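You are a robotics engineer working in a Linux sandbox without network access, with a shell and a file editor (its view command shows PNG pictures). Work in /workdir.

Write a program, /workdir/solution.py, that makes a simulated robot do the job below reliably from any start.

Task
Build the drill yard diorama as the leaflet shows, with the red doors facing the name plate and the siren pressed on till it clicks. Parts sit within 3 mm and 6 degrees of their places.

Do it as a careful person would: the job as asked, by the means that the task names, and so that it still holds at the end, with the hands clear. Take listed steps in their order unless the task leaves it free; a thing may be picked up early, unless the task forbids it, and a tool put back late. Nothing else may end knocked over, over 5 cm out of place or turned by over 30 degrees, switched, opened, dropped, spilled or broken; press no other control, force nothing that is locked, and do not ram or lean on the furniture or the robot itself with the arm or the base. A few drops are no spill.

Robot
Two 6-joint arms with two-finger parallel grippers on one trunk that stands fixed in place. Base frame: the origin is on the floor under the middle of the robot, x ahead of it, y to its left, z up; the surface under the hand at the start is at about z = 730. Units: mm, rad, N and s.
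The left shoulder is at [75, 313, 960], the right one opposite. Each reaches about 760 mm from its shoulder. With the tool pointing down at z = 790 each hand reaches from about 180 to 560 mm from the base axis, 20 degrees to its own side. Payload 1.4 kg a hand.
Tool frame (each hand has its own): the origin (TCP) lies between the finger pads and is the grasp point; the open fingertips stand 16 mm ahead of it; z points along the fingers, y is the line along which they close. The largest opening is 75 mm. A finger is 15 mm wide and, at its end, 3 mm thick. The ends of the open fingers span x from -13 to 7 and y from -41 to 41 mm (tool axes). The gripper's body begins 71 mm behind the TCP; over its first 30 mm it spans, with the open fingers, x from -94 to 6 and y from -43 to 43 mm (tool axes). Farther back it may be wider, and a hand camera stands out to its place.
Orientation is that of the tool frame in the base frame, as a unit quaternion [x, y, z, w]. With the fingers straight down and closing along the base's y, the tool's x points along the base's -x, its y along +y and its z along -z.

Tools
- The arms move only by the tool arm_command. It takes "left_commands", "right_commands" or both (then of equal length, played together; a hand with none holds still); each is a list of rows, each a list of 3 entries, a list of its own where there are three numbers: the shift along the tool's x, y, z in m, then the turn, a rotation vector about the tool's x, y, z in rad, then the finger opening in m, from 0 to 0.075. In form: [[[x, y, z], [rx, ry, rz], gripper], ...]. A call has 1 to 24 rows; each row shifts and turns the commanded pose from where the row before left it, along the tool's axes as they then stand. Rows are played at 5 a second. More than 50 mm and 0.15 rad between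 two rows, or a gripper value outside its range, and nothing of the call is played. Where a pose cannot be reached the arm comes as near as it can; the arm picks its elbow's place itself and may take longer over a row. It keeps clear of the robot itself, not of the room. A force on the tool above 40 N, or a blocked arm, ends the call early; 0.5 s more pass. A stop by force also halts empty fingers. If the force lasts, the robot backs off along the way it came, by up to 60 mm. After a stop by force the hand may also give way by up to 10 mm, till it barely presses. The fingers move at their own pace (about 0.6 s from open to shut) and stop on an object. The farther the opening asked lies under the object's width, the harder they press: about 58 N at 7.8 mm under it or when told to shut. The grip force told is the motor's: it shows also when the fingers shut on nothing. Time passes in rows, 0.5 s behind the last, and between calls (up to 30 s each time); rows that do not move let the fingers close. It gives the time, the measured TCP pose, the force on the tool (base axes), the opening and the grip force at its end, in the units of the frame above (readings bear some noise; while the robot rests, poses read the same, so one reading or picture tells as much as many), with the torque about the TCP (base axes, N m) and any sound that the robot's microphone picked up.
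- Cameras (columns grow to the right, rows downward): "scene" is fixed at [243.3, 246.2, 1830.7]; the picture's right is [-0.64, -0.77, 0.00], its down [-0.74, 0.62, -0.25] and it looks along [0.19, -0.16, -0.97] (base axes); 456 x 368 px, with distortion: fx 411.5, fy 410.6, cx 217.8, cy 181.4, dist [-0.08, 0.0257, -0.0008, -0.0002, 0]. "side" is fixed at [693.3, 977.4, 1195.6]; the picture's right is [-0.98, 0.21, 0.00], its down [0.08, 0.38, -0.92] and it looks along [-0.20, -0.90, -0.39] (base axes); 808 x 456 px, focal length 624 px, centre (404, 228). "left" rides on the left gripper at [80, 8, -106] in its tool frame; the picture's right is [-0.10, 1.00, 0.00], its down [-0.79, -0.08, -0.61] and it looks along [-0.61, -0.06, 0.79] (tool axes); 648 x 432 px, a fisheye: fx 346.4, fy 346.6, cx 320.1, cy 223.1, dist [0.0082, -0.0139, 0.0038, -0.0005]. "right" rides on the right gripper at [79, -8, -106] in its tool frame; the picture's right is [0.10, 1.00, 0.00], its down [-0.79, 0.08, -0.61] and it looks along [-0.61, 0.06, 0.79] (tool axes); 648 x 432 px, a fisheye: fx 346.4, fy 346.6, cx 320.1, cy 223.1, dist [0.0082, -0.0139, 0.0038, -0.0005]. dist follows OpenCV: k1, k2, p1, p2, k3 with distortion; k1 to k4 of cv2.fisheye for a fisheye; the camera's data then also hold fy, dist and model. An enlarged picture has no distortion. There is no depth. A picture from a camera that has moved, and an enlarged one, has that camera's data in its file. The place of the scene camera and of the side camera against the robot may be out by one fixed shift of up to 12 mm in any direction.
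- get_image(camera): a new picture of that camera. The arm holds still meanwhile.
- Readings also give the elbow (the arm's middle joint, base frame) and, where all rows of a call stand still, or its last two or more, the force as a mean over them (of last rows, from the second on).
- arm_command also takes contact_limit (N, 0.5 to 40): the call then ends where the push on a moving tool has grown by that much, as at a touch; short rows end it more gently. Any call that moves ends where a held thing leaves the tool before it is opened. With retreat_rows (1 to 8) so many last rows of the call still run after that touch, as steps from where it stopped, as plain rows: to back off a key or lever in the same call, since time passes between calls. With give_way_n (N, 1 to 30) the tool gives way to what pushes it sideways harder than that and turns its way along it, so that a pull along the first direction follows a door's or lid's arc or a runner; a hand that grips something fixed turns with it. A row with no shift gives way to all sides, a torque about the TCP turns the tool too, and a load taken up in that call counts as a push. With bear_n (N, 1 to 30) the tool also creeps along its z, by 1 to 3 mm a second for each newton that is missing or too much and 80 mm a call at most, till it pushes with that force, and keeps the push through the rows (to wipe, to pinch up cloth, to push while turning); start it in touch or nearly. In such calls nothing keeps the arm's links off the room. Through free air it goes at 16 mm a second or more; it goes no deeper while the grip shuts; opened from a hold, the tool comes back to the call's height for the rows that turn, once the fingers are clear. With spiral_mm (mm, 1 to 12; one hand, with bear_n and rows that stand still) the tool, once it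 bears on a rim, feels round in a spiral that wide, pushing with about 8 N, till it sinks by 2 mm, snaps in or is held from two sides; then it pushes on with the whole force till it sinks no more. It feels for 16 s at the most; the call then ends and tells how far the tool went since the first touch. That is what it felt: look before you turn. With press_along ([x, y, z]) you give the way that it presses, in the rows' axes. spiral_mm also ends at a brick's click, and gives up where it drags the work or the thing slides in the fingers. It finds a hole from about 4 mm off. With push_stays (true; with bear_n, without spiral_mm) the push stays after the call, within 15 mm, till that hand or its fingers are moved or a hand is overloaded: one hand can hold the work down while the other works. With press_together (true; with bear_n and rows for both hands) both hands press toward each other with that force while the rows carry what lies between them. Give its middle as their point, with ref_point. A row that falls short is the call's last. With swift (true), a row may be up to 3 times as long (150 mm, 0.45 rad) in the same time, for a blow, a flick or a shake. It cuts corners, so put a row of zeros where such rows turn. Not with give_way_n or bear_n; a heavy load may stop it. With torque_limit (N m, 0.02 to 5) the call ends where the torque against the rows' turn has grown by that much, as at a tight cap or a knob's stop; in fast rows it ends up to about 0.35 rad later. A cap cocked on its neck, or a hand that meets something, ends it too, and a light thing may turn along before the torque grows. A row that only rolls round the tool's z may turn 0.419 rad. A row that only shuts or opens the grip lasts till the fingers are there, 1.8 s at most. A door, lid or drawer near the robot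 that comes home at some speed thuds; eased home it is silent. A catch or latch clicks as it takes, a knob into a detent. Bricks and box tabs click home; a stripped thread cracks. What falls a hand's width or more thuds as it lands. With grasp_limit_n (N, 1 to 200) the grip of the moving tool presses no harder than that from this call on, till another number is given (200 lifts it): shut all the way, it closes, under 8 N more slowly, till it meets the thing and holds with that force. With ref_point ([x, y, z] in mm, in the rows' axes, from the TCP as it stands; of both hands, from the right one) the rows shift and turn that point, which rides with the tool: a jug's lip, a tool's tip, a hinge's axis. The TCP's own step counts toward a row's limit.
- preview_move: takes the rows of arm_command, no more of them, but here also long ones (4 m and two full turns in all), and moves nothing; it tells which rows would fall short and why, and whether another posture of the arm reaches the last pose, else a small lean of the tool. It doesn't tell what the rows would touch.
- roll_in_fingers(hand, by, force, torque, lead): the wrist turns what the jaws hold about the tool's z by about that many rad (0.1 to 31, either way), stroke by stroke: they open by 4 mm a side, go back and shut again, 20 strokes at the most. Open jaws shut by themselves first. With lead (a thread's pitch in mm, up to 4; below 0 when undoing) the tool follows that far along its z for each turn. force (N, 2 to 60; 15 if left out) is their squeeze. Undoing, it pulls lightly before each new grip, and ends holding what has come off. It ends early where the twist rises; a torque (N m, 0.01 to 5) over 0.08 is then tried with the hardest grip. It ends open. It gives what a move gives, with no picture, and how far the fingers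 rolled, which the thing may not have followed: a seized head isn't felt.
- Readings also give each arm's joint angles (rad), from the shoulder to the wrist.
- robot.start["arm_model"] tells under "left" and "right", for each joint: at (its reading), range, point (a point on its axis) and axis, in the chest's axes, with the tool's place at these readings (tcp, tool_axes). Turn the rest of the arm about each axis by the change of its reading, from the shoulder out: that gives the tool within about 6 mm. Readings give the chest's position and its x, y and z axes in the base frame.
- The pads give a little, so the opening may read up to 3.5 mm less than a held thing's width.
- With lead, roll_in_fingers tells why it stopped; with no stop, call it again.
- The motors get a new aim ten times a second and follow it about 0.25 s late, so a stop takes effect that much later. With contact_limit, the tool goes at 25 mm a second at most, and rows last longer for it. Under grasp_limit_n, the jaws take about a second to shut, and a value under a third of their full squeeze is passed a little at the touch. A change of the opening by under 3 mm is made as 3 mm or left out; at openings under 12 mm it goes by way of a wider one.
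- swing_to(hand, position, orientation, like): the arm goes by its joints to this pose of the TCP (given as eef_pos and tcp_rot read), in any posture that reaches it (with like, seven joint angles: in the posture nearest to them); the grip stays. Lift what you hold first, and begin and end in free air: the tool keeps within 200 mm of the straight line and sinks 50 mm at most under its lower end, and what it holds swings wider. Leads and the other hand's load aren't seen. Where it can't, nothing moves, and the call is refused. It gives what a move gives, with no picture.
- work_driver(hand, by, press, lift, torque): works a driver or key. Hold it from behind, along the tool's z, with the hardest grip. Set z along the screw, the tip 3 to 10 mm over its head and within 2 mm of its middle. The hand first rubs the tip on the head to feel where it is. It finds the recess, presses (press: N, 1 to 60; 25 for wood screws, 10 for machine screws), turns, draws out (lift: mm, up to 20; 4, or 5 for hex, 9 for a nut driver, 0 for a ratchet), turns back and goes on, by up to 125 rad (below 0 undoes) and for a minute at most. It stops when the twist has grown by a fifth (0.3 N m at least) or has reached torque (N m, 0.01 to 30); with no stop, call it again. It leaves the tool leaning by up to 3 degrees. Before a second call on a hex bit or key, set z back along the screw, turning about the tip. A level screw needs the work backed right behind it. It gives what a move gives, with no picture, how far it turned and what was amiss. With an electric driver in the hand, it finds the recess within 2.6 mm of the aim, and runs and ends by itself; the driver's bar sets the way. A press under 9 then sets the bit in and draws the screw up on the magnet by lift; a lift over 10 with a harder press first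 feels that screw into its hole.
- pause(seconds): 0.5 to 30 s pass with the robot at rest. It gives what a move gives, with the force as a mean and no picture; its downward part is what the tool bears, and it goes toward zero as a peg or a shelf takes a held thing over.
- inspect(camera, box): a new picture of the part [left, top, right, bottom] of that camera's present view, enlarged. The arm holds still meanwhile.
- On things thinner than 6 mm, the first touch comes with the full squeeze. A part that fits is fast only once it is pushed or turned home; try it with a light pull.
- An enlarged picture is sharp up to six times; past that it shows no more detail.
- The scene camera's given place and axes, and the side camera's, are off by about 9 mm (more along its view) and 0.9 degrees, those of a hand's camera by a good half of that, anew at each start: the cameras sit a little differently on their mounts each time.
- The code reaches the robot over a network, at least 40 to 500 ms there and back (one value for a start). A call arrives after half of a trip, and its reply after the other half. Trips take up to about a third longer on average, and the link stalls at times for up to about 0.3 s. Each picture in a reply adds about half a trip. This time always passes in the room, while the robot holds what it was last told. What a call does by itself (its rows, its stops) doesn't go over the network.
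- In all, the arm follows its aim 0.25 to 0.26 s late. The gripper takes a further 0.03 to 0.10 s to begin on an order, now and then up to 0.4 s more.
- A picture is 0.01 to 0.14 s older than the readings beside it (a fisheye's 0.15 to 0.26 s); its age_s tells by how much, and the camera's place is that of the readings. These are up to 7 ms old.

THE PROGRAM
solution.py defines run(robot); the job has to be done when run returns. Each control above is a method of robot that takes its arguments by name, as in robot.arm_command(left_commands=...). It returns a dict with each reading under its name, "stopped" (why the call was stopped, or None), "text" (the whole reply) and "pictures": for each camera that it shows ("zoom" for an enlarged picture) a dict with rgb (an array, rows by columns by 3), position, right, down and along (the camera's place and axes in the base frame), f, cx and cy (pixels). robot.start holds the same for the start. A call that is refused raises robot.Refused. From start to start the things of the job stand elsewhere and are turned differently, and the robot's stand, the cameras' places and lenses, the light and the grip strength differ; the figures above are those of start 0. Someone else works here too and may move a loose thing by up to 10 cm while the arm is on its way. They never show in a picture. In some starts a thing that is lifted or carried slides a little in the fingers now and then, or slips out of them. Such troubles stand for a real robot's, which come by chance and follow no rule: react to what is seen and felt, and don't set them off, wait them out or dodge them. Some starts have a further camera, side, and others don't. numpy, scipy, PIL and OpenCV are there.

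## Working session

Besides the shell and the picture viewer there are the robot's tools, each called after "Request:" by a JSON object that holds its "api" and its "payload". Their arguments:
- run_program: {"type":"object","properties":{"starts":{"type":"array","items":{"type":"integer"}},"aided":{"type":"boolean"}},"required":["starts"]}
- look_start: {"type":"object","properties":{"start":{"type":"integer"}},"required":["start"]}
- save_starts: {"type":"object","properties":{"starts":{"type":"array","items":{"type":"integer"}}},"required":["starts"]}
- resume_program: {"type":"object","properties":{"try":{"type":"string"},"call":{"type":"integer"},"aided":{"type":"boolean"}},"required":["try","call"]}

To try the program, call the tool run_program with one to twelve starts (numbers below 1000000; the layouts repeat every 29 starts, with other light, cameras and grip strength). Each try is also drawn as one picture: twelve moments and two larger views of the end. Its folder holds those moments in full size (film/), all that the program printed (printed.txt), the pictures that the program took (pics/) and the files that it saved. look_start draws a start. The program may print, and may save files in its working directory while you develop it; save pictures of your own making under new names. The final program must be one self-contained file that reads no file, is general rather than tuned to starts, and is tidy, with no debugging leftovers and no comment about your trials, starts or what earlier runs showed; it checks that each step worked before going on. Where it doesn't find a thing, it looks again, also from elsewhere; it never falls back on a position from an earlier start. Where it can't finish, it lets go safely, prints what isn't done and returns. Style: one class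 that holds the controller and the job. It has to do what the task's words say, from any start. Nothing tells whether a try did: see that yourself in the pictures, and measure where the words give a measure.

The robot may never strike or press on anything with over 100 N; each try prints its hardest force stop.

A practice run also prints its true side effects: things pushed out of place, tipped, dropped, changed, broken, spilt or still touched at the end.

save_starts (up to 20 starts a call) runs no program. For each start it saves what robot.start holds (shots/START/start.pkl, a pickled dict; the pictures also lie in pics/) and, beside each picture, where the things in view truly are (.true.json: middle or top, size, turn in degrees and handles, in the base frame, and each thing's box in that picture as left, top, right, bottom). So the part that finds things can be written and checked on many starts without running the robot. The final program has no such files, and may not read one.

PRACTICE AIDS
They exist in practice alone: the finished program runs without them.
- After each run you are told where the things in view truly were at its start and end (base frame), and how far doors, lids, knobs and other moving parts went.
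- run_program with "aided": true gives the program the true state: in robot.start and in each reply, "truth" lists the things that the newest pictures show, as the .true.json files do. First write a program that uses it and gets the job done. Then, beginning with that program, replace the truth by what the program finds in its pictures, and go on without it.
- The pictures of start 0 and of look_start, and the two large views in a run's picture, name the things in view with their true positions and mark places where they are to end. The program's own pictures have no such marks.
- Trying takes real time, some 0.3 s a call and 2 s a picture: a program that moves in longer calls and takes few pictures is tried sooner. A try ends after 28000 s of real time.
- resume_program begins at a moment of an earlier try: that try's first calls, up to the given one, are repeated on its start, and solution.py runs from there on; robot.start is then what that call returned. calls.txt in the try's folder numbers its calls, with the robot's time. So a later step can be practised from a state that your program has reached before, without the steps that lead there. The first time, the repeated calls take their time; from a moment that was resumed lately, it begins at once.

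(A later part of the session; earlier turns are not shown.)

```bash
cd /workdir; cat src/a_geom.py src/b_shapes.py src/b_things.py
```

```text
import functools
import itertools
from types import SimpleNamespace as Bag

import cv2
import numpy as np
from scipy.linalg import block_diag
from scipy.spatial import ConvexHull
from scipy.spatial.transform import Rotation

# ---------------------------------------------------------------- poses

X, Y, Z = np.eye(3)
DEG = np.pi / 180


def turn(vector):
    return cv2.Rodrigues(np.asarray(vector, float))[0]


def turn_of(R):
    return Rotation.from_matrix(R[:3, :3]).as_rotvec()


def pose(R=np.eye(3), p=(0, 0, 0)):
    T = np.eye(4)
    T[:3, :3], T[:3, 3] = R, p
    return T


def shift(*p):
    return pose(p=np.ravel(p))


def skew(v):
    return np.cross(np.eye(3), v)


def spin(axis, angles):
    """The pose, or the stack of poses, turned about a unit axis."""
    angles, K = np.asarray(angles, float)[..., None, None], np.pad(skew(axis), (0, 1))
    return np.eye(4) + np.sin(angles) * K + (1 - np.cos(angles)) * (K @ K)


def inv(T):
    """The inverse of one pose or of a stack of poses."""
    out = np.zeros_like(T)
    out[..., :3, :3] = np.swapaxes(T[..., :3, :3], -1, -2)
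    out[..., :3, 3:] = -out[..., :3, :3] @ T[..., :3, 3:]
    out[..., 3, 3] = 1
    return out


def at(T, points):
    """Points carried by one pose or by a stack of poses."""
    points = np.asarray(points, float)
    if points.ndim == 1:
        return T[..., :3, :3] @ points + T[..., :3, 3]
    return points @ np.swapaxes(T[..., :3, :3], -1, -2) + T[..., None, :3, 3]


def about(pivot, twist):
    """The motion that turns by twist[3:] about a point and shifts it by twist[:3]."""
    R = turn(twist[3:])
    return pose(R, pivot - R @ pivot + twist[:3])


def twist_between(A, B):
    """Shift and turn, in the outer frame's axes, that take pose A to pose B."""
    return np.r_[B[:3, 3] - A[:3, 3], turn_of(B[:3, :3] @ A[:3, :3].T)]


def close(A, B, mm, degrees):
    twist = twist_between(A, B)
    return norm(twist[:3]) < mm and norm(twist[3:]) < degrees * DEG


def blend(A, B, share):
    return about(A[:3, 3], twist_between(A, B) * share) @ A


def norm(v):
    return np.linalg.norm(v, axis=-1)


def unit(v):
    return v / (norm(v)[..., None] + 1e-12)


def spread(mm, degrees, R=np.eye(3)):
    """The covariance of a twist, from its deviations along and about the axes R."""
    axes = np.kron(np.eye(2), R)
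    return axes @ np.diag(np.r_[np.ones(3) * mm, np.ones(3) * degrees * DEG] ** 2) @ axes.T


# ---------------------------------------------------------------- shapes (mm)

BRICK, TILE, CREAM, DOOR = (146, 83, 62), (138, 73, 57), (218, 207, 190), (150, 46, 40)
PANE, SLATE, ROAD, PAVING = (57, 57, 54), (79, 81, 86), (100, 100, 101), (184, 177, 163)
WOOD, PINE, YELLOW, WHITE = (90, 63, 41), (178, 146, 98), (200, 165, 75), (225, 220, 205)
BLUE, RED, GREEN, BAND = (56, 88, 135), (190, 55, 50), (55, 82, 62), (175, 155, 135)
GREY, CLOTH, IRON, GLASS = (143, 143, 136), (95, 118, 99), (68, 69, 72), (220, 205, 152)
STONE, BRASS, PAPER, CARBON = (170, 160, 143), (150, 115, 45), (220, 210, 195), (52, 52, 52)


def solid(points, colour, top=None, hole=False):
    """A convex piece: its planes with their colours, and its edges with the normals beside them."""
    points = np.asarray(points, float)
    hull = ConvexHull(points)
    _, first, face = np.unique(hull.equations.round(4) + 0.0, axis=0, return_index=True, return_inverse=True)
    planes = hull.equations[first]
    edges = [(*np.intersect1d(hull.simplices[i], hull.simplices[j]), face[i], face[j])
             for i, row in enumerate(hull.neighbors) for j in row if face[i] < face[j]]
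    a, b, left, right = np.array(edges).T
    colours = np.where(planes[:, 2:3] * (-1 if hole else 1) > 0.99, top or colour, colour)
    return Bag(points=points, planes=planes, colours=colours, hole=hole, ends=(a, b),
               edges=np.stack([points[a], points[b], planes[left, :3], planes[right, :3]], 1))


def loft(levels, colour, centre=(0, 0), **more):
    """A piece with rectangular cross sections: (z, half length, half width) each."""
    return solid([(centre[0] + i * x, centre[1] + j * y, z)
                  for z, x, y in levels for i in (-1, 1) for j in (-1, 1)], colour, **more)


def box(xs, ys, zs, colour, **more):
    return solid(list(itertools.product(xs, ys, zs)), colour, **more)


def lathe(levels, colour, centre=(0, 0), sides=24, **more):
    """A round piece: (z, radius) each."""
    angles = np.arange(sides) * 2 * np.pi / sides
    return solid([(centre[0] + r * np.cos(a), centre[1] + r * np.sin(a), z)
                  for z, r in levels for a in angles], colour, **more)


def shape(pieces):
    """Pieces joined into one thing; those marked as holes are cut out of the others."""
    counts = [len(p.planes) for p in pieces]
    points = np.vstack([p.points for p in pieces])
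    edges = np.vstack([p.edges for p in pieces])
    hole = np.array([p.hole for p in pieces])
    return Bag(planes=np.vstack([p.planes for p in pieces]), colours=np.vstack([p.colours for p in pieces]),
               starts=np.cumsum([0] + counts[:-1]), owner=np.repeat(np.arange(len(pieces)), counts),
               hole=hole, edges=edges, sharp=(edges[:, 2] * edges[:, 3]).sum(1) < 0.88,
               hollow=np.repeat(hole, [len(p.edges) for p in pieces]),
               low=points.min(0), high=points.max(0), pieces=pieces)


# ---------------------------------------------------------------- the kit (mm)
# Each thing's origin is the middle of its underside; doors and name plate face its -y.

TABLE_Z, BOARD_HEIGHT, BASE_HEIGHT, PLUG_HEIGHT = 730, 9, 14, 8
TOWER_SITE, HOUSE_SITE, BUTT_SITE = (-72, 24), (28, 26), (104, 34)
POST_SITES, HOLDER_SITES = ((-108, -46), (108, -46)), ((320, 30), (320, 90))
PINCH = np.array([0.5, 0, 13])  # the spot between the fingertips, in the tool's frame
DOWN = pose(np.diag([-1.0, 1, -1]))
FINGER = ((16, -6, 0, 2.8), (-9, -29, 0.8, 7.2), (-30, -48, 2, 16), (-50, -80, 4.3, 24.4), (-60, -90, 4.3, 24.4))
FINGER_FRONT = 6.5  # with FINGER's z, x of the back edge, inner and outer face


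def plug(z, x, y, centre=(0, 0)):
    return loft([(z, x, y), (z + PLUG_HEIGHT - 2, x, y), (z + PLUG_HEIGHT, x - 2, y - 2)], CREAM, centre)


def recess(x, y):
    return loft([(0, x, y), (PLUG_HEIGHT, x, y)], BRICK, hole=True)


def walls(x, y, z):
    return [loft([(0, x, y), (z - 4, x, y)], BRICK), loft([(z - 4, x, y), (z, x, y)], BAND),
            loft([(z - 1, x - 0.7, y - 0.7), (z + 0.05, x - 0.7, y - 0.7)], TILE),
            plug(z, x - 6.3, y - 6.3), recess(x - 5.8, y - 5.8)]


def framed(face, depth, xs, zs, colour):
    """A window or door leaf in its frame, on the wall that lies so many quarter turns from the front."""
    def sheet(rim, proud, paint):
        corners = itertools.product((xs[0] + rim, xs[1] - rim), (1 - depth, -depth - proud),
                                    (zs[0] and zs[0] + rim, zs[1] - rim))
        return solid(at(spin(Z, face * np.pi / 2), list(corners)), paint)
    return [sheet(0, 0.05, CREAM), sheet(1.3, 0.1, colour)]


def doors(depth, middle, half, height):
    return [piece for xs in ((-half, 0.7), (-0.7, half))
            for piece in framed(0, depth, np.add(xs, middle), (0, height), DOOR)]


def base_pieces():
    z = BASE_HEIGHT
    pieces = [loft([(0, 130, 70), (z - 0.1, 130, 70)], WOOD), box((-42, 42), (-70.2, -69), (1.5, 11), BRASS),
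              box((-128.7, 128.7), (-7.4, 68.7), (z - 1, z), PAVING),
              box((-128.7, 128.7), (-68.7, -7.4), (z - 1, z), ROAD),
              plug(z, 21.7, 21.7, TOWER_SITE), plug(z, 39.7, 19.7, HOUSE_SITE),
              lathe([(z, 19), (z + 8, 19)], CREAM, BUTT_SITE),
              lathe([(z + 0.01, 15.7), (z + 8, 15.7)], PAVING, BUTT_SITE, hole=True)]
    for site in POST_SITES:
        pieces += [lathe([(z, 10.9), (z + 3, 10.9)], CREAM, site), lathe([(5, 7.4), (z + 3, 7.4)], PANE, site, hole=True)]
    pieces += [box((x - 0.7, x + 0.7), (-63.5, -10.8), (z - 1, z + 0.05), WHITE) for x in (-13, 28.1, 69.2)]
    pieces += [solid([(x + dx + side, y, h) for dx, y in ((0, -13.5), (10, -40.3))
                      for side in (-0.7, 0.7) for h in (z - 1, z + 0.05)], YELLOW)
               for x in -92.8 + 9.1 * np.arange(6)]
    return pieces


@functools.cache
def fingers(opening):
    """A gripper's two fingers and its body, in the tool's frame."""
    pieces = [solid([(x, side * (opening / 2 + y), z) for z, back, *faces in pair
                     for x in (back, FINGER_FRONT) for y in faces], CARBON)
              for side in (-1, 1) for pair in zip(FINGER, FINGER[1:])]
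    form = shape(pieces + [box((-90, FINGER_FRONT), (-43, 43), (-90, -55), CARBON)])
    level = form.edges[:, :2, 2]
    form.edges, form.sharp, form.hollow = (
        values[(level.max(1) > -50) & ((level[:, 0] != level[:, 1]) | (level[:, 0] == FINGER[0][0]))]
        for values in (form.edges, form.sharp, form.hollow))
    return form


def kind(name, pieces, blocks=None, turns=1, key=None, rests=(), width=None, spots=(), sides=(0,), slants=(0, 0)):
    """A sort of thing.

    blocks are boxes (two corners each) that enclose it, turns is its symmetry about z and key the colour
    that gives it away. rests are its ways to lie other than upright, as an axis and degrees. The fingers
    take it across its width at the spots (x, z), from the sides (degrees about z), and at need askew by up
    to the slants (degrees about z and x).
    """
    form = shape(pieces)
    blocks = np.array(blocks or [(form.low, form.high)], float)
    corners = np.vstack([piece.points for piece in pieces])
    rests = [spin(axis, degrees * DEG) for axis, degrees in ((Z, 0), *rests)]
    rests = [shift(0, 0, -at(rest, corners)[:, 2].min()) @ rest for rest in rests]
    counts = np.ceil((blocks[:, 1] - blocks[:, 0]) / 20).astype(int) + 1
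    skin = [point for (low, high), count in zip(blocks, counts) if width
            for point in itertools.product(*map(np.linspace, low, high, count))]
    return Bag(name=name, form=form, blocks=blocks, middle=(form.low + form.high) / 2, corners=corners,
               radius=norm(form.high - form.low) / 2, skin=np.array(skin), key=key, rests=rests,
               turns=spin(Z, np.arange(turns) * 2 * np.pi / turns), round=turns == ROUND,
               width=width, spots=spots, sides=sides, slants=slants, grasps=None)


def storey(name, trim, turns):
    return kind(name, walls(28, 28, 50) + trim, [((-28, -28, 0), (28, 28, 50)), ((-22, -22, 50), (22, 22, 58))],
                turns, BRICK, [(X, 90), (X, 180)] + [(X, -90), (Y, 90), (Y, -90)] * (turns == 1), 56,
                [(0, 26), (0, 38)], range(0, 360 // turns, 90), (26, 18))


ROUND = 24
STOREY = storey("storey", [], 4)
GROUND = storey("ground storey", doors(28, 0, 12.5, 39.3), 1)
WINDOW = storey("window storey", [p for k in range(4) for p in framed(k, 28, (-10.4, 10.4), (13.7, 38.7), PANE)], 4)
HOUSE_TRIM = [p for k in (1, 3) for p in framed(k, 46, (-9.4, 9.4), (16, 35.2), PANE)]
HOUSE_TRAITS = dict(blocks=[((-46, -26, 0), (46, 26, 48)), ((-40, -20, 48), (40, 20, 56))], key=BRICK, width=52,
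                    rests=[(X, 90), (X, -90), (Y, 90), (Y, -90), (X, 180)],
                    spots=[(x, z) for x in (-36, -18, 0, 18, 36) for z in (24, 36)], slants=(26, 18))
SHELL = kind("pump house", walls(46, 26, 48) + HOUSE_TRIM, turns=2, **HOUSE_TRAITS)
HOUSE = kind("pump house", walls(46, 26, 48) + HOUSE_TRIM + doors(26, -21, 16, 37) + doors(26, 21, 16, 37),
             sides=(0, 180), **HOUSE_TRAITS)
ROOF = kind("roof", [loft([(0, 49, 29), (9.6, 49, 29)], STONE), loft([(9.6, 49, 29), (25.8, 49, 0.2)], SLATE),
                     loft([(24.5, 49, 1.3), (26.6, 49, 1.3)], TILE), recess(40.2, 20.2)],
            [((-49, -29, 0), (49, 29, 10)), ((-49, -22, 10), (49, 22, 18)), ((-49, -9, 18), (49, 9, 27))],
            2, SLATE, [(X, 150), (Y, 90)], 58, [(x, z) for x in (-32, -16, 0, 16, 32) for z in (5, 6.5, 8)],
            slants=(26, 0))
DECK = kind("roof deck", [loft([(0, 29, 29), (12, 29, 29)], STONE), recess(22.2, 22.2),
                          lathe([(12, 6.9), (24.7, 6.9)], IRON), lathe([(24.7, 4.6), (30, 4.6), (31, 3.4)], IRON)]
            + [box(*[(-28, 28), (y - 0.9, y + 0.9)][::order], (20.8, 22.6), YELLOW)
               for order in (1, -1) for y in (-27.3, 27.3)],
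            [((-29, -29, 0), (29, 29, 23)), ((-5, -5, 23), (5, 5, 31))],
            4, STONE, [(X, 90), (X, 163)], 58, [(x, z) for x in (-14, 0, 14) for z in (5.5, 7, 9)],
            slants=(26, 0))
SIREN = kind("siren", [lathe([(0, 9.5), (13.4, 9.5)], DOOR), lathe([(13.4, 10.6), (16.4, 5.8), (18, 1)], RED),
                       lathe([(0, 4.8), (7, 4.8)], DOOR, hole=True)],
             turns=ROUND, key=RED, rests=[(X, 85), (X, 153)], width=20, spots=[(0, 5.5), (0, 7), (0, 9)])
BUTT = kind("water butt", [lathe([(0, 13), (2, 15), (36.2, 15), (38, 3)], BLUE)]
            + [lathe([(z - 0.6, 15.3), (z + 0.6, 15.3)], IRON) for z in (15.3, 29.8)],
            turns=ROUND, key=BLUE, rests=[(X, 90)], width=30, spots=[(0, 19), (0, 25)])
POST = kind("lantern post", [lathe([(0, 7), (28.8, 7), (34, 2.2)], GREEN, sides=16),
                             lathe([(29, 2.2), (76.5, 2.2)], GREEN, sides=16),
                             lathe([(76.5, 3.7), (87.4, 6.8)], GLASS, sides=16),
                             lathe([(87.4, 7.6), (95, 1.5), (97, 1)], GREEN, sides=16)],
            turns=ROUND, key=GREEN, rests=[(X, 90)], width=14, spots=[(0, 21), (0, 24)])
BASE = kind("base", base_pieces(), [((-130, -70, 0), (130, 70, 14.5)), ((-94, 2, 14), (123, 53, 22))])
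BOARD = kind("board", [loft([(0, 380, 160), (BOARD_HEIGHT, 380, 160)], PINE, top=GREY),
                       loft([(BOARD_HEIGHT, 15, 50), (BOARD_HEIGHT + 10, 15, 50)], PINE, (320, 60))],
             [((-380, -160, -20), (380, 160, BOARD_HEIGHT)), ((305, 10, 0), (335, 110, BOARD_HEIGHT + 10))])
TABLE = kind("table", [box((-700, 545), (-260, 560), (-20, 0), CLOTH)],
             [((-700, -300, -100), (600, 600, 0)), ((545, -700, 0), (800, 600, 900))])
LEAFLET = kind("leaflet", [box((-210, 210), (0, 307), (-2, 0), PAPER)])
LEAFLET_SITE = shift(0, 233, 0) @ spin(X, 60 * DEG)  # about where it leans, in the board's frame
TRUNK = kind("trunk", [box((-100, 135), (-390, 390), (800, 905), CARBON)])
PARKED_HAND = kind("parked hand", [box((-120, 110), (-70, 70), (-280, 16), CARBON)])

# The leaflet's steps: the part, the step that it stands on (or the base), its place there,
# how deep it goes in, and from how far aside it is still guided in.
STEPS = ((BUTT, None, (*BUTT_SITE, BASE_HEIGHT), 8, 2.4),
         (HOUSE, None, (*HOUSE_SITE, BASE_HEIGHT), 8, 2.2),
         (ROOF, 1, (0, 0, 48), 8, 2.2),
         (GROUND, None, (*TOWER_SITE, BASE_HEIGHT), 8, 2.2),
         (WINDOW, 3, (0, 0, 50), 8, 2.2),
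         (WINDOW, 4, (0, 0, 50), 8, 2.2),
         (DECK, 5, (0, 0, 50), 8, 2.2),
         (SIREN, 6, (0, 0, 24.7), 6.3, 1.4),
         (POST, None, (*POST_SITES[0], 5), 12, 1.4),
         (POST, None, (*POST_SITES[1], 5), 12, 1.4))


def alike(sort, T, near):
    """Of the poses in which a part looks as it does at T, the one turned most like the pose near."""
    M, pitch = inv(T) @ near, 2 * np.pi / len(sort.turns)
    yaw = np.arctan2(M[1, 0] - M[0, 1], M[0, 0] + M[1, 1])
    return T @ spin(Z, yaw if sort.round else round(yaw / pitch) * pitch)


def misfit(sort, T, seat):
    """How far a part lies beside a seat and above it (mm), and how far it is turned from it (degrees)."""
    twist = twist_between(alike(sort, seat, T), T)
    return norm(twist[:2]), twist[2], norm(twist[3:]) / DEG
```

```bash
cd /workdir; cat src/c_vision.py src/d_arm.py
```

```text
# ---------------------------------------------------------------- pictures

def view_of(picture):
    """A picture with its camera; T is the camera's pose: right, down, along and place."""
    axes = np.array([picture["right"], picture["down"], picture["along"]], float).T
    return Bag(rgb=picture["rgb"], T=pose(Rotation.from_matrix(axes).as_matrix(), picture["position"]),
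               f=np.array([picture["f"], picture.get("fy", picture["f"])]),
               c=np.array([picture["cx"], picture["cy"]]) - 0.5,
               model=picture.get("model"), dist=picture.get("dist"), blurred={}, cast=np.zeros(3))


def bend(view, r):
    """How far from the picture's middle, in focal lengths, a ray of slope r lands."""
    k = view.dist
    if view.model == "fisheye":
        t = np.arctan(r)
        return t * (1 + t**2 * (k[0] + t**2 * (k[1] + t**2 * (k[2] + t**2 * k[3]))))
    if view.model == "radial":
        return r * (1 + k[0] * r**2 + k[1] * r**4)
    return r


def project(view, points):
    p = (np.asarray(points, float) - view.T[:3, 3]) @ view.T[:3, :3]
    slope = p[..., :2] / np.maximum(p[..., 2:], 1e-3)
    r = norm(slope)[..., None] + 1e-9
    return slope / r * bend(view, r) * view.f + view.c


def rays_through(view, pixels):
    flat = (np.asarray(pixels, float) - view.c) / view.f
    slopes = np.tan(np.linspace(0, 1.4, 400))
    r = np.interp(norm(flat), bend(view, slopes), slopes)[..., None]
    return unit(np.concatenate([unit(flat) * r, np.ones_like(r)], -1)) @ view.T[:3, :3].T


def inside(view, pixels, margin=0):
    size = np.array(view.rgb.shape[1::-1])
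    return ((pixels >= margin) & (pixels <= size - 1 - margin)).all(-1)


def sample(view, pixels, step=1.0):
    """The picture's colours at a table of pixels, smoothed to suit their spacing."""
    level = int(round(2 * np.log2(max(step, 1))))
    if level not in view.blurred:
        view.blurred[level] = cv2.GaussianBlur(view.rgb.astype(np.float32), (0, 0), 0.55 * 2 ** (level / 2))
    return cv2.remap(view.blurred[level], pixels.astype(np.float32), None, cv2.INTER_LINEAR,
                     borderMode=cv2.BORDER_REPLICATE)


def cast(things, eye, rays):
    """For rays from one point: how far each goes, the shaded colour it meets and that thing's number."""
    depth = np.full(len(rays), np.inf)
    colour = np.full((len(rays), 3), 140.0)
    which = np.full(len(rays), -1)
    for number, (form, T) in enumerate(things):
        origin, local = at(inv(T), eye), rays @ T[:3, :3] + 1e-9
        low, high = (form.low - origin) / local, (form.high - origin) / local
        enter, leave = np.minimum(low, high).max(1), np.maximum(low, high).min(1)
        near = np.flatnonzero((enter <= leave) & (leave > 0) & (enter < depth))
        if not len(near):
            continue
        slant = (form.planes[:, :3] @ local[near].T).astype(np.float32)
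        reach = -(form.planes @ np.r_[origin, 1]).astype(np.float32)[:, None] / slant
        enter = np.maximum.reduceat(np.where(slant < 0, reach, -np.inf), form.starts)
        leave = np.minimum.reduceat(np.where(slant > 0, reach, np.inf), form.starts)
        first = enter[~form.hole]
        for start, end in zip(enter[form.hole], leave[form.hole]):
            first = np.where((start < first + 0.05) & (first < end), end, first)
        first = np.where((first < leave[~form.hole]) & (first > 0), first, np.inf)
        piece, first = np.flatnonzero(~form.hole)[first.argmin(0)], first.min(0)
        hit = first < depth[near]
        own = (form.owner[:, None] == piece[hit]) | form.hole[form.owner, None]
        plane = ((reach[:, hit] == first[hit]) & own).argmax(0)
        up = form.planes[plane, :3] @ T[2, :3] * np.where(form.hole[form.owner[plane]], -1, 1)
        depth[near[hit]], which[near[hit]] = first[hit], number
        colour[near[hit]] = form.colours[plane] * (0.72 + 0.28 * up)[:, None]
    return depth, colour, which


def edge_points(view, things, others, step, most):
    """Points on the things' visible edges, with the colours expected across each."""
    eye = view.T[:3, 3]
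    ends = []
    for form, T in things:
        facing = np.einsum("eij,ej->ei", form.edges[:, 2:], at(inv(T), eye) - form.edges[:, 0]) > 0
        shown = form.sharp & (facing.any(1) | form.hollow) | (facing[:, 0] != facing[:, 1]) & ~form.hollow
        ends.append(at(T, form.edges[shown, :2].reshape(-1, 3)).reshape(-1, 2, 3))
    a, b = np.vstack(ends).transpose(1, 0, 2)
    length = norm(unit(a - eye) - unit(b - eye)) * view.f[0]
    total = np.cumsum(length)
    marks = np.arange(0.5, min(total[-1] / (2 * step), 6 * most)) * max(2 * step, total[-1] / (6 * most))
    edge = np.minimum(np.searchsorted(total, marks), len(a) - 1)
    points = b[edge] + (a - b)[edge] * ((total[edge] - marks) / length[edge])[:, None]
    keep = np.flatnonzero(inside(view, project(view, points), 3 * step))
    distance = norm(points[keep] - eye)
    for forms, give in ((things, 0.25), (others, 3)):
        shown = cast(forms, eye, unit(points[keep] - eye))[0] > distance - give
        keep, distance = keep[shown], distance[shown]
    keep = keep[np.linspace(0, len(keep) - 1, min(len(keep), most)).astype(int)]
    points, tangent = points[keep], unit(b - a)[edge[keep]]
    normal = unit(np.cross(points - eye, tangent))
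    pitch = norm(points - eye) * step / view.f[0]
    across = points[:, None] + (normal * pitch[:, None])[:, None] * np.arange(-2.5, 3)[:, None]
    rays = unit(across.reshape(-1, 3) - eye)
    (depth, colours, _), (behind, background, _) = cast(things, eye, rays), cast(others, eye, rays)
    colours = np.where((depth < behind + 3)[:, None], colours, background).reshape(-1, 6, 3)
    return Bag(points=points, tangent=tangent, normal=normal, pitch=pitch, colours=colours)


OPPONENT = np.array([[0.33, 0.33, 0.33], [2.7, -2.7, 0], [1.25, 1.25, -2.5]], np.float32).T


def edge_likeness(view, e, step, reach):
    """How well the picture matches each expected edge, for shifts of -reach to reach steps across it."""
    pixel = project(view, e.points)
    across = project(view, e.points + e.normal * e.pitch[:, None]) - pixel
    along = unit(project(view, e.points + e.tangent * 0.1) - pixel) * 1.5 * step
    line = pixel[:, None] + across[:, None] * np.arange(-reach - 3.5, reach + 4)[:, None]
    seen = sum(sample(view, line + along[:, None] * k, step) for k in (-1, 0, 1)) / 3
    window = np.lib.stride_tricks.sliding_window_view
    level = window(seen.mean(2), 8, 1).mean(2) + 12
    seen = window(np.diff(seen, axis=1) @ OPPONENT, 7, 1)
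    steps = np.pad(np.diff(e.colours, axis=1) @ OPPONENT, ((0, 0), (2, 2), (0, 0)))
    wanted = 0.3 * steps[:, :-2] + 0.4 * steps[:, 1:-1] + 0.3 * steps[:, 2:]
    wanted = (wanted / (e.colours.mean((1, 2)) + 12)[:, None, None]).transpose(0, 2, 1)
    strength = (wanted**2).sum((1, 2))
    match = np.einsum("nsck,nck->ns", seen, wanted) / level
    energy = np.einsum("nsck,nsck->ns", seen, seen) / level**2
    likeness = np.maximum(2 * match / (strength[:, None] + energy + 0.001), 0) ** 2
    return likeness * inside(view, line[:, 4:-3]), strength / (strength + 0.01)


DRAWS = np.random.default_rng(0).normal(size=(3000, 6)) * np.linspace(0, 1.4, 3000)[:, None] ** 0.3


def settle(likeness, weight, slopes, rest, pull, twist, width):
    """From a first twist on, draw the edges to the likeliest shifts nearby. Returns twist and information."""
    shifts = np.arange(likeness.shape[1]) - likeness.shape[1] // 2
    for width in np.geomspace(max(width, 1.0), 0.9, 7):
        near = likeness * np.exp(-0.5 * ((shifts - (slopes @ twist)[:, None]) / width) ** 2)
        mass = near.sum(1) + 1e-9
        goal = slopes @ twist + 1.5 * (near @ shifts / mass - slopes @ twist)
        trust = weight * near.max(1) ** 2 / (near.max(1) + 0.1)
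        trust *= min(1, 60 / (trust.sum() + 1e-9)) / (0.45 * width) ** 2
        information = slopes.T @ (slopes * trust[:, None])
        twist = np.linalg.solve(information + pull, slopes.T @ (trust * goal) + pull @ rest)
    return twist, information


def fit(view, things, others, pivot, prior, most=260):
    """Move the things as one, within the prior covariance, till their edges match the picture.

    Returns the motion, its twist about the pivot, the picture's information on that twist,
    how much edge is in view and the share of it that matches (0 to 1).
    """
    pull = np.linalg.inv(prior)
    motion, twist, doubt = np.eye(4), np.zeros(6), prior
    result = Bag(motion=motion, twist=twist, information=np.zeros((6, 6)), edges=0.0, match=0.0)
    scale = view.f[0] / np.mean([norm(T[:3, 3] - view.T[:3, 3]) for _, T in things])
    size = max(np.sort(form.high - form.low)[1] for form, _ in things) * scale
    finest = max(1.0, min(scale / 4, size / 30))
    step = finest
    for stage in range(3):
        moved = [(form, motion @ T) for form, T in things]
        centre = pivot + twist[:3]
        if stage == 0:
            lever = norm(things[0][1][:3, 3] - pivot) + size / scale / 2
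            doubt_px = scale * np.sqrt(max(np.diag(prior)[:3]) + max(np.diag(prior)[3:]) * lever**2)
            step = np.clip(doubt_px / 5, finest, max(size / 22, finest))
        else:
            step = max(finest, step / 2.2) if stage == 1 else finest
        e = edge_points(view, moved, others, step, most if stage else most * 2 // 3)
        if len(e.points) < 8:
            return result
        slopes = np.c_[e.normal, np.cross(e.points - centre, e.normal)] / e.pitch[:, None]
        sway = np.sqrt(np.einsum("ni,ij,nj->n", slopes, doubt, slopes))
        reach = int(np.clip(2.5 * sway.max(), 6, 45))
        likeness, weight = edge_likeness(view, e, step, reach)
        firsts, width = [np.zeros(6)], 2.0 if stage == 1 else 1.3
        if stage == 0 and sway.mean() > 1.2:
            width = np.clip(sway.mean() / 4, 1.2, 3)
            soft = cv2.GaussianBlur(likeness.astype(np.float32), (int(4 * width) | 1, 1), width * 0.8)
            soft = np.pad(soft * weight[:, None].astype(np.float32), ((0, 0), (1, 1)))
            draws = DRAWS @ np.linalg.cholesky(prior).T
            column = np.clip((slopes @ draws.T + reach + 1.5).astype(np.int32), 0, 2 * reach + 2)
            firsts = draws[np.argsort(-np.take_along_axis(soft, column, 1).sum(0))[:6]]
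        best = None
        for first in firsts:
            change, information = settle(likeness, weight, slopes, -twist, pull, first, width)
            column = np.clip(slopes @ change + reach, 0, 2 * reach)
            close = np.exp(-0.5 * ((np.arange(2 * reach + 1) - column[:, None]) / 1.2) ** 2)
            match = weight @ (likeness * close).max(1) / (weight.sum() + 1e-9)
            merit = match - 0.004 * (twist + change) @ pull @ (twist + change)
            if best is None or merit > best[0]:
                best = merit, match, change, information
        _, match, change, information = best
        motion = about(centre, change) @ motion
        twist = np.r_[at(motion, pivot) - pivot, turn_of(motion)]
        doubt = np.linalg.inv(information + pull)
    error, span = 0.12 + 0.2 / scale, np.ptp(e.points, axis=0).max()  # errors that all edges may share
    ray = unit(e.points.mean(0) - view.T[:3, 3])
    shared = spread(error, error / span / DEG)
    shared[:3, :3] += np.outer(ray, ray) * (2.5 * error * view.f[0] / scale / span) ** 2
    damping = np.linalg.inv(np.eye(6) + information @ shared)
    twist = np.linalg.solve(damping @ information + pull, damping @ (information + pull) @ twist)
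    return Bag(motion=about(pivot, twist), twist=twist, information=damping @ information, edges=weight.sum(), match=match)


def tints(rgb):
    """Brightness, red against green and yellow against blue, as logarithms."""
    return np.log(np.asarray(rgb, np.float32) + 8) @ np.array([[1 / 3, 1, 0.5], [1 / 3, -1, 0.5], [1 / 3, 0, -1]], np.float32)


TINT_SCALE = np.array([0.3, 0.14, 0.16], np.float32)


def seen_tints(view, points, grain):
    """The tints that a table of points shows, over spots of grain mm, freed of the camera's colour cast."""
    step = grain * view.f[0] / norm(points - view.T[:3, 3]).mean()
    return tints(sample(view, project(view, points), step)) - view.cast


def balance(view, things, plain):
    """Take the picture's colour cast from where it shows the thing with the number plain."""
    height, width = view.rgb.shape[:2]
    pixels = np.stack(np.meshgrid(np.linspace(5, width - 5, 28), np.linspace(5, height - 5, 24)), -1)
    _, colour, which = cast(things, view.T[:3, 3], rays_through(view, pixels).reshape(-1, 3))
    if (which == plain).sum() > 25:
        view.cast = np.median((tints(sample(view, pixels, 2)).reshape(-1, 3) - tints(colour))[which == plain], 0)


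def agreement(view, sort, T, others):
    """The share of a thing that is in plain view, and the share of that which has the right colours."""
    eye = view.T[:3, 3]
    spots = at(T, sort.form.low + SPOTS * (sort.form.high - sort.form.low))
    rays = unit(spots - eye)
    depth, colour, which = cast([(sort.form, T)], eye, rays)
    own = which == 0
    shown = own & (cast(others, eye, rays)[0] > depth) & inside(view, project(view, spots))
    if shown.sum() < 12:
        return 0.0, 0.0
    wanted = tints(colour[shown])
    off = (seen_tints(view, spots[None, shown], 1.5)[0] - wanted) / np.hypot(TINT_SCALE, wanted * (0, 0.2, 0.2))
    return shown.sum() / own.sum(), np.exp(-(off**2).sum(1) / 8).mean()


SPOTS = np.random.default_rng(1).random((500, 3))


def level_grid(centre, half, cell):
    xs, ys = (np.arange(-(h // cell), h // cell + 1) * cell for h in np.ones(2) * half)
    return centre + np.stack([*np.meshgrid(xs, ys), np.zeros((len(ys), len(xs)))], -1)


def patches(view, sort, centre, half, known, count):
    """The likeliest places, on a level around the centre, where a sort's key colour shows outside known things."""
    cell = np.clip(sort.radius / 25, 1.5, 5)
    grid, eye = level_grid(centre, half, cell), view.T[:3, 3]
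    off = seen_tints(view, grid, 1.5)[..., None, :] - tints(np.multiply([sort.key, GREY, CLOTH], 0.95))
    sharp = norm(off / (0.3, 0.04, 0.04))
    coarse = grid[::3, ::3]
    free = cast(known, eye, unit(coarse.reshape(-1, 3) - eye))[2].reshape(coarse.shape[:2]) < 0
    free = cv2.resize(cv2.erode(free.astype(np.uint8), np.ones((3, 3))), grid.shape[1::-1])
    likeness = np.exp(-0.5 * norm(off[..., 0, :] / TINT_SCALE) ** 2) * (sharp.argmin(-1) == 0)
    likeness *= free * inside(view, project(view, grid))
    width = min(sort.radius, 1.5 * sort.form.high[0]) / cell
    heat = cv2.GaussianBlur(likeness.astype(np.float32), (0, 0), width / 2)
    peaks = np.argwhere((heat == cv2.dilate(heat, np.ones((int(width) | 1,) * 2))) & (heat > 0.008))
    return [grid[i, j] for i, j in sorted(peaks, key=lambda p: -heat[p[0], p[1]])[:count]]


def guesses(view, sort, rest, centre, half, ground, count=2):
    """The poses of a thing, lying in one way on the level of the centre, whose drawings best match the picture."""
    cell, eye = max(sort.radius / 16, 1.0), view.T[:3, 3]
    middle = at(rest, sort.middle)
    grid = level_grid(centre + Z * middle[2], np.add(half, 1.2 * sort.radius), cell)
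    seen = np.ascontiguousarray(seen_tints(view, grid, cell) / TINT_SCALE, np.float32)
    patch = level_grid(centre + Z * middle[2], 1.2 * sort.radius, cell / 2)
    size = (len(patch) + 1) // 2
    rays = unit(patch.reshape(-1, 3) - eye)
    behind = cast(ground, eye, rays)[1]
    period = 360 // len(sort.turns) if abs(rest[2, 2]) > 0.99 else 360
    found = []
    for yaw in np.arange(0, period, 15):
        T = shift(centre) @ spin(Z, yaw * DEG) @ shift(-middle[0], -middle[1], 0) @ rest
        _, colour, which = cast([(sort.form, T)], eye, rays)
        drawn = np.where(which[:, None] == 0, colour, behind).reshape(patch.shape).astype(np.float32)
        drawn = tints(cv2.GaussianBlur(drawn, (0, 0), 1.1)[::2, ::2]) / TINT_SCALE
        mask = cv2.dilate((which == 0).reshape(patch.shape[:2]).astype(np.uint8), np.ones((11, 11)))[::2, ::2]
        score = np.nan_to_num(cv2.matchTemplate(seen, drawn, cv2.TM_CCOEFF_NORMED, mask=mask), posinf=0)
        i, j = np.unravel_index(score.argmax(), score.shape)
        found.append((score[i, j], shift(grid[i + size // 2, j + size // 2] - centre - Z * middle[2]) @ T))
    return sorted(found, key=lambda guess: -guess[0])[:count]


def mosaic(whole, parts):
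    """Enlarged pictures of one camera, joined into a single one."""
    f = parts[0].f
    corners = np.array([(corner - p.c) / p.f * f for p in parts for corner in (np.zeros(2), p.rgb.shape[1::-1])])
    size = tuple(np.ptp(corners, axis=0).astype(int))
    view = Bag(T=whole.T, f=f, c=-corners.min(0), model=None, dist=None, blurred={}, cast=whole.cast)
    pixels = np.stack(np.meshgrid(*map(np.arange, size)), -1)
    view.rgb = sample(whole, project(whole, whole.T[:3, 3] + rays_through(view, pixels))).astype(np.uint8)
    for p in parts:
        warp = np.c_[np.diag(f / p.f), view.c - p.c * f / p.f]
        cv2.warpAffine(p.rgb, warp, size, view.rgb, borderMode=cv2.BORDER_TRANSPARENT)
    return view


# ---------------------------------------------------------------- arms (mm, rad)

SIDES = {"left": 1, "right": -1}
AXES = np.array([Z, Y, Y, Y, X, Z])
UPPER_ARM, FOREARM, WRIST, HAND = 264, (245, 60), 74, np.array([-44, 0, -166.3])
LINKS = [np.eye(4), shift(20, 0, 0), shift(0, 0, UPPER_ARM) @ spin(Y, -np.pi / 2),
         shift(FOREARM[0], 0, FOREARM[1]) @ spin(Y, -np.pi / 2), shift(0, 0, -WRIST), np.eye(4)]
LOW = np.array([-1.6, -1.3, 0.38, -1.536, -1.536, -2.059])
HIGH = np.array([1.6, 2.05, 2.9, 1.536, 1.536, 2.059])
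STIFFNESS = np.array([80, 80, 80, 10, 10, 10]) * 1000.0  # N mm per rad
FRICTION = np.array([5, 23, 13, 10, 13, 13]) / 1000  # how far a joint trails its command
JERK = np.array([2.5, 3.5, 4.5, 2.5, 2.5, 2.5]) / 1000  # how exactly it stops
LIFT = np.eye(6)[1]  # the joint that lowers the tool


def shoulder(side):
    return np.array([60, 300 * side, 960.0])


def links(side, joints):
    """The frames of the six links and of the tool, for one posture or a stack of postures."""
    frames = [shift(shoulder(side))]
    for k, (link, axis) in enumerate(zip(LINKS, AXES)):
        frames.append(frames[-1] @ link @ spin(axis, joints[..., k]))
    return frames[1:] + [frames[-1] @ shift(HAND) @ DOWN]


def tool_at(side, joints):
    return links(side, joints)[-1]


def jacobian(side, joints, pivot):
    frames = np.array(links(side, joints)[:6])
    axes = np.einsum("kij,kj->ki", frames[:, :3, :3], AXES)
    return np.c_[np.cross(axes, pivot - frames[:, :3, 3]), axes].T


def joints_for(side, T):
    """The posture for a pose of the tool, or for a stack of them; not a number where it is too far."""
    level = T @ DOWN
    wrist = at(level, -HAND) - shoulder(side)
    yaw = np.arctan2(wrist[..., 1], wrist[..., 0])
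    M = spin(Z, -yaw) @ level
    pitch = np.arctan2(M[..., 0, 2], M[..., 2, 2])
    out = norm(wrist[..., :2]) - LINKS[1][0, 3] + WRIST * np.sin(pitch)
    up = wrist[..., 2] + WRIST * np.cos(pitch)
    fore = np.hypot(*FOREARM)
    cosine = (out**2 + up**2 - UPPER_ARM**2 - fore**2) / (2 * UPPER_ARM * fore)
    bent = np.arccos(np.where(abs(cosine) <= 1, cosine, np.nan))
    lean = np.arctan2(out, up) - np.arctan2(fore * np.sin(bent), UPPER_ARM + fore * cosine)
    elbow = bent + np.arctan2(FOREARM[1], FOREARM[0])
    return np.stack([yaw, lean, elbow, pitch - lean - elbow + np.pi, -np.arcsin(np.clip(M[..., 1, 2], -1, 1)),
                     np.arctan2(M[..., 1, 0], M[..., 1, 1])], -1)


def friction(side, joints):
    """The joints' friction; that of the lifting joint grows with the arm's reach."""
    reach = norm(links(side, joints)[4][..., :2, 3] - shoulder(side)[:2])
    return FRICTION * (1 + LIFT * (reach[..., None] / 400 - 1))


def strain(joints):
    """A cost that grows near the joints' ends and is infinite past them."""
    room = np.nan_to_num(np.minimum(joints - LOW, HIGH - joints), nan=-1)
    return np.where(room.min(-1) > 0.035, (np.maximum(1 - room / 0.3, 0) ** 2).sum(-1), np.inf)


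def hand_balls(inner, outer):
    """Balls (x, y, z, radius) in the tool's frame that cover the hand while its opening changes."""
    levels = np.array(FINGER)[::-1]
    balls = [(x, y, -72, 14) for x in (-5, -44, -83) for y in (-32, 0, 32)]
    balls += [(-44, 0, z, 33) for z in (-100, -133, -166)] + [(-80, 0, -98, 16), (88, 0, -117, 23)]
    balls += [(x, 0, -117, 11) for x in (0, 20, 40, 60)]
    for z in (16, 10, 2, -9, -20, -30, -40, -50, -60):
        back, near, far = (np.interp(z, levels[:, 0], column) for column in levels.T[1:])
        balls += [(x, side * y, z, 0) for x in np.linspace(FINGER_FRONT, back, 2 + int(-back / 22))
                  for y in (inner / 2 + near, outer / 2 + far) for side in (-1, 1)]
    return np.array(balls)


def arm_balls(side, joints, hand):
    """The middles of the balls that cover a whole arm, and their radii."""
    frames = links(side, joints)
    fore = [(x, 0, FOREARM[1], 38) for x in (65, 125, 185, 245)]
    parts = ((frames[2], np.array(fore)), (frames[3], np.array([(0, 0, -40, 38), (55, 0, -WRIST, 38)])), (frames[6], hand))
    return (np.concatenate([at(T, balls[:, :3]) for T, balls in parts], -2),
            np.concatenate([balls[:, 3] for _, balls in parts]))


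def gap_to(things, points, radii=0.0, most=40):
    """For each set of balls, the least gap to the blocks of the things (kind, pose), up to a most."""
    gap = np.full(len(points), float(most))
    if not len(points):
        return gap
    pad = np.max(radii) + most
    low, high = points.min(1) - pad, points.max(1) + pad
    for sort, T in things:
        for block in sort.blocks:
            middle, half = at(T, block.mean(0)), (block[1] - block[0]) / 2
            extent = abs(T[:3, :3]) @ half
            near = ((low < middle + extent) & (high > middle - extent)).all(1)
            beyond = abs((points[near] - middle) @ T[:3, :3]) - half
            a, b, c = np.moveaxis(beyond, -1, 0)
            outside = np.sqrt(np.maximum(a, 0) ** 2 + np.maximum(b, 0) ** 2 + np.maximum(c, 0) ** 2)
            distance = outside + np.minimum(np.maximum(np.maximum(a, b), c), 0)
            gap[near] = np.minimum(gap[near], (distance - radii).min(1))
    return gap


def opening_for(sort):
    return min(75, sort.width + 20)


def grasps_of(sort):
    """The tool's poses in a part's frame for holding it, and for taking it.

    A part that is out of reach otherwise is taken askew; it turns into the hold `settled` as the fingers shut.
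    """
    if sort.grasps is None:
        lowest = min(z for _, z in sort.spots)
        spots = list(itertools.product(sort.sides, sort.spots, np.arange(-180, 180, 7.5)))
        places = np.array([spin(Z, side * DEG) @ shift(x, 0, z) for side, (x, z), _ in spots])
        leans = spin(Y, np.array([lean for *_, lean in spots]) * DEG) @ DOWN @ shift(-PINCH)
        x, z = np.array([spot for _, spot, _ in spots]).T

        def clear(tools, opening):
            balls = hand_balls(opening, opening)
            return gap_to([(sort, np.eye(4))], at(tools, balls[:, :3]), balls[:, 3]) > 3

        held = clear(places @ leans, sort.width + 12)
        places, leans, x, z = places[held], leans[held], x[held], z[held]
        takes, settled, extra = [], [], []
        for yaw, roll in itertools.product(*(np.unique(np.linspace(-most, most, 5)) for most in sort.slants)):
            tools = places @ spin(Z, yaw * DEG) @ spin(X, roll * DEG) @ leans
            fits = np.flatnonzero(clear(tools, 75) & (z > lowest) if yaw or roll else np.ones(len(z)))
            takes, settled = takes + [tools[fits]], settled + [fits]
            extra += [3.5 * bool(yaw or roll) + (yaw**2 + roll**2) / 150] * len(fits)
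        sort.grasps = Bag(holds=places @ leans, costs=(x / 40) ** 2 + 1.5 * (z - lowest) / sort.form.high[2],
                          takes=np.vstack(takes), settled=np.concatenate(settled), extra=np.array(extra))
    return sort.grasps
```

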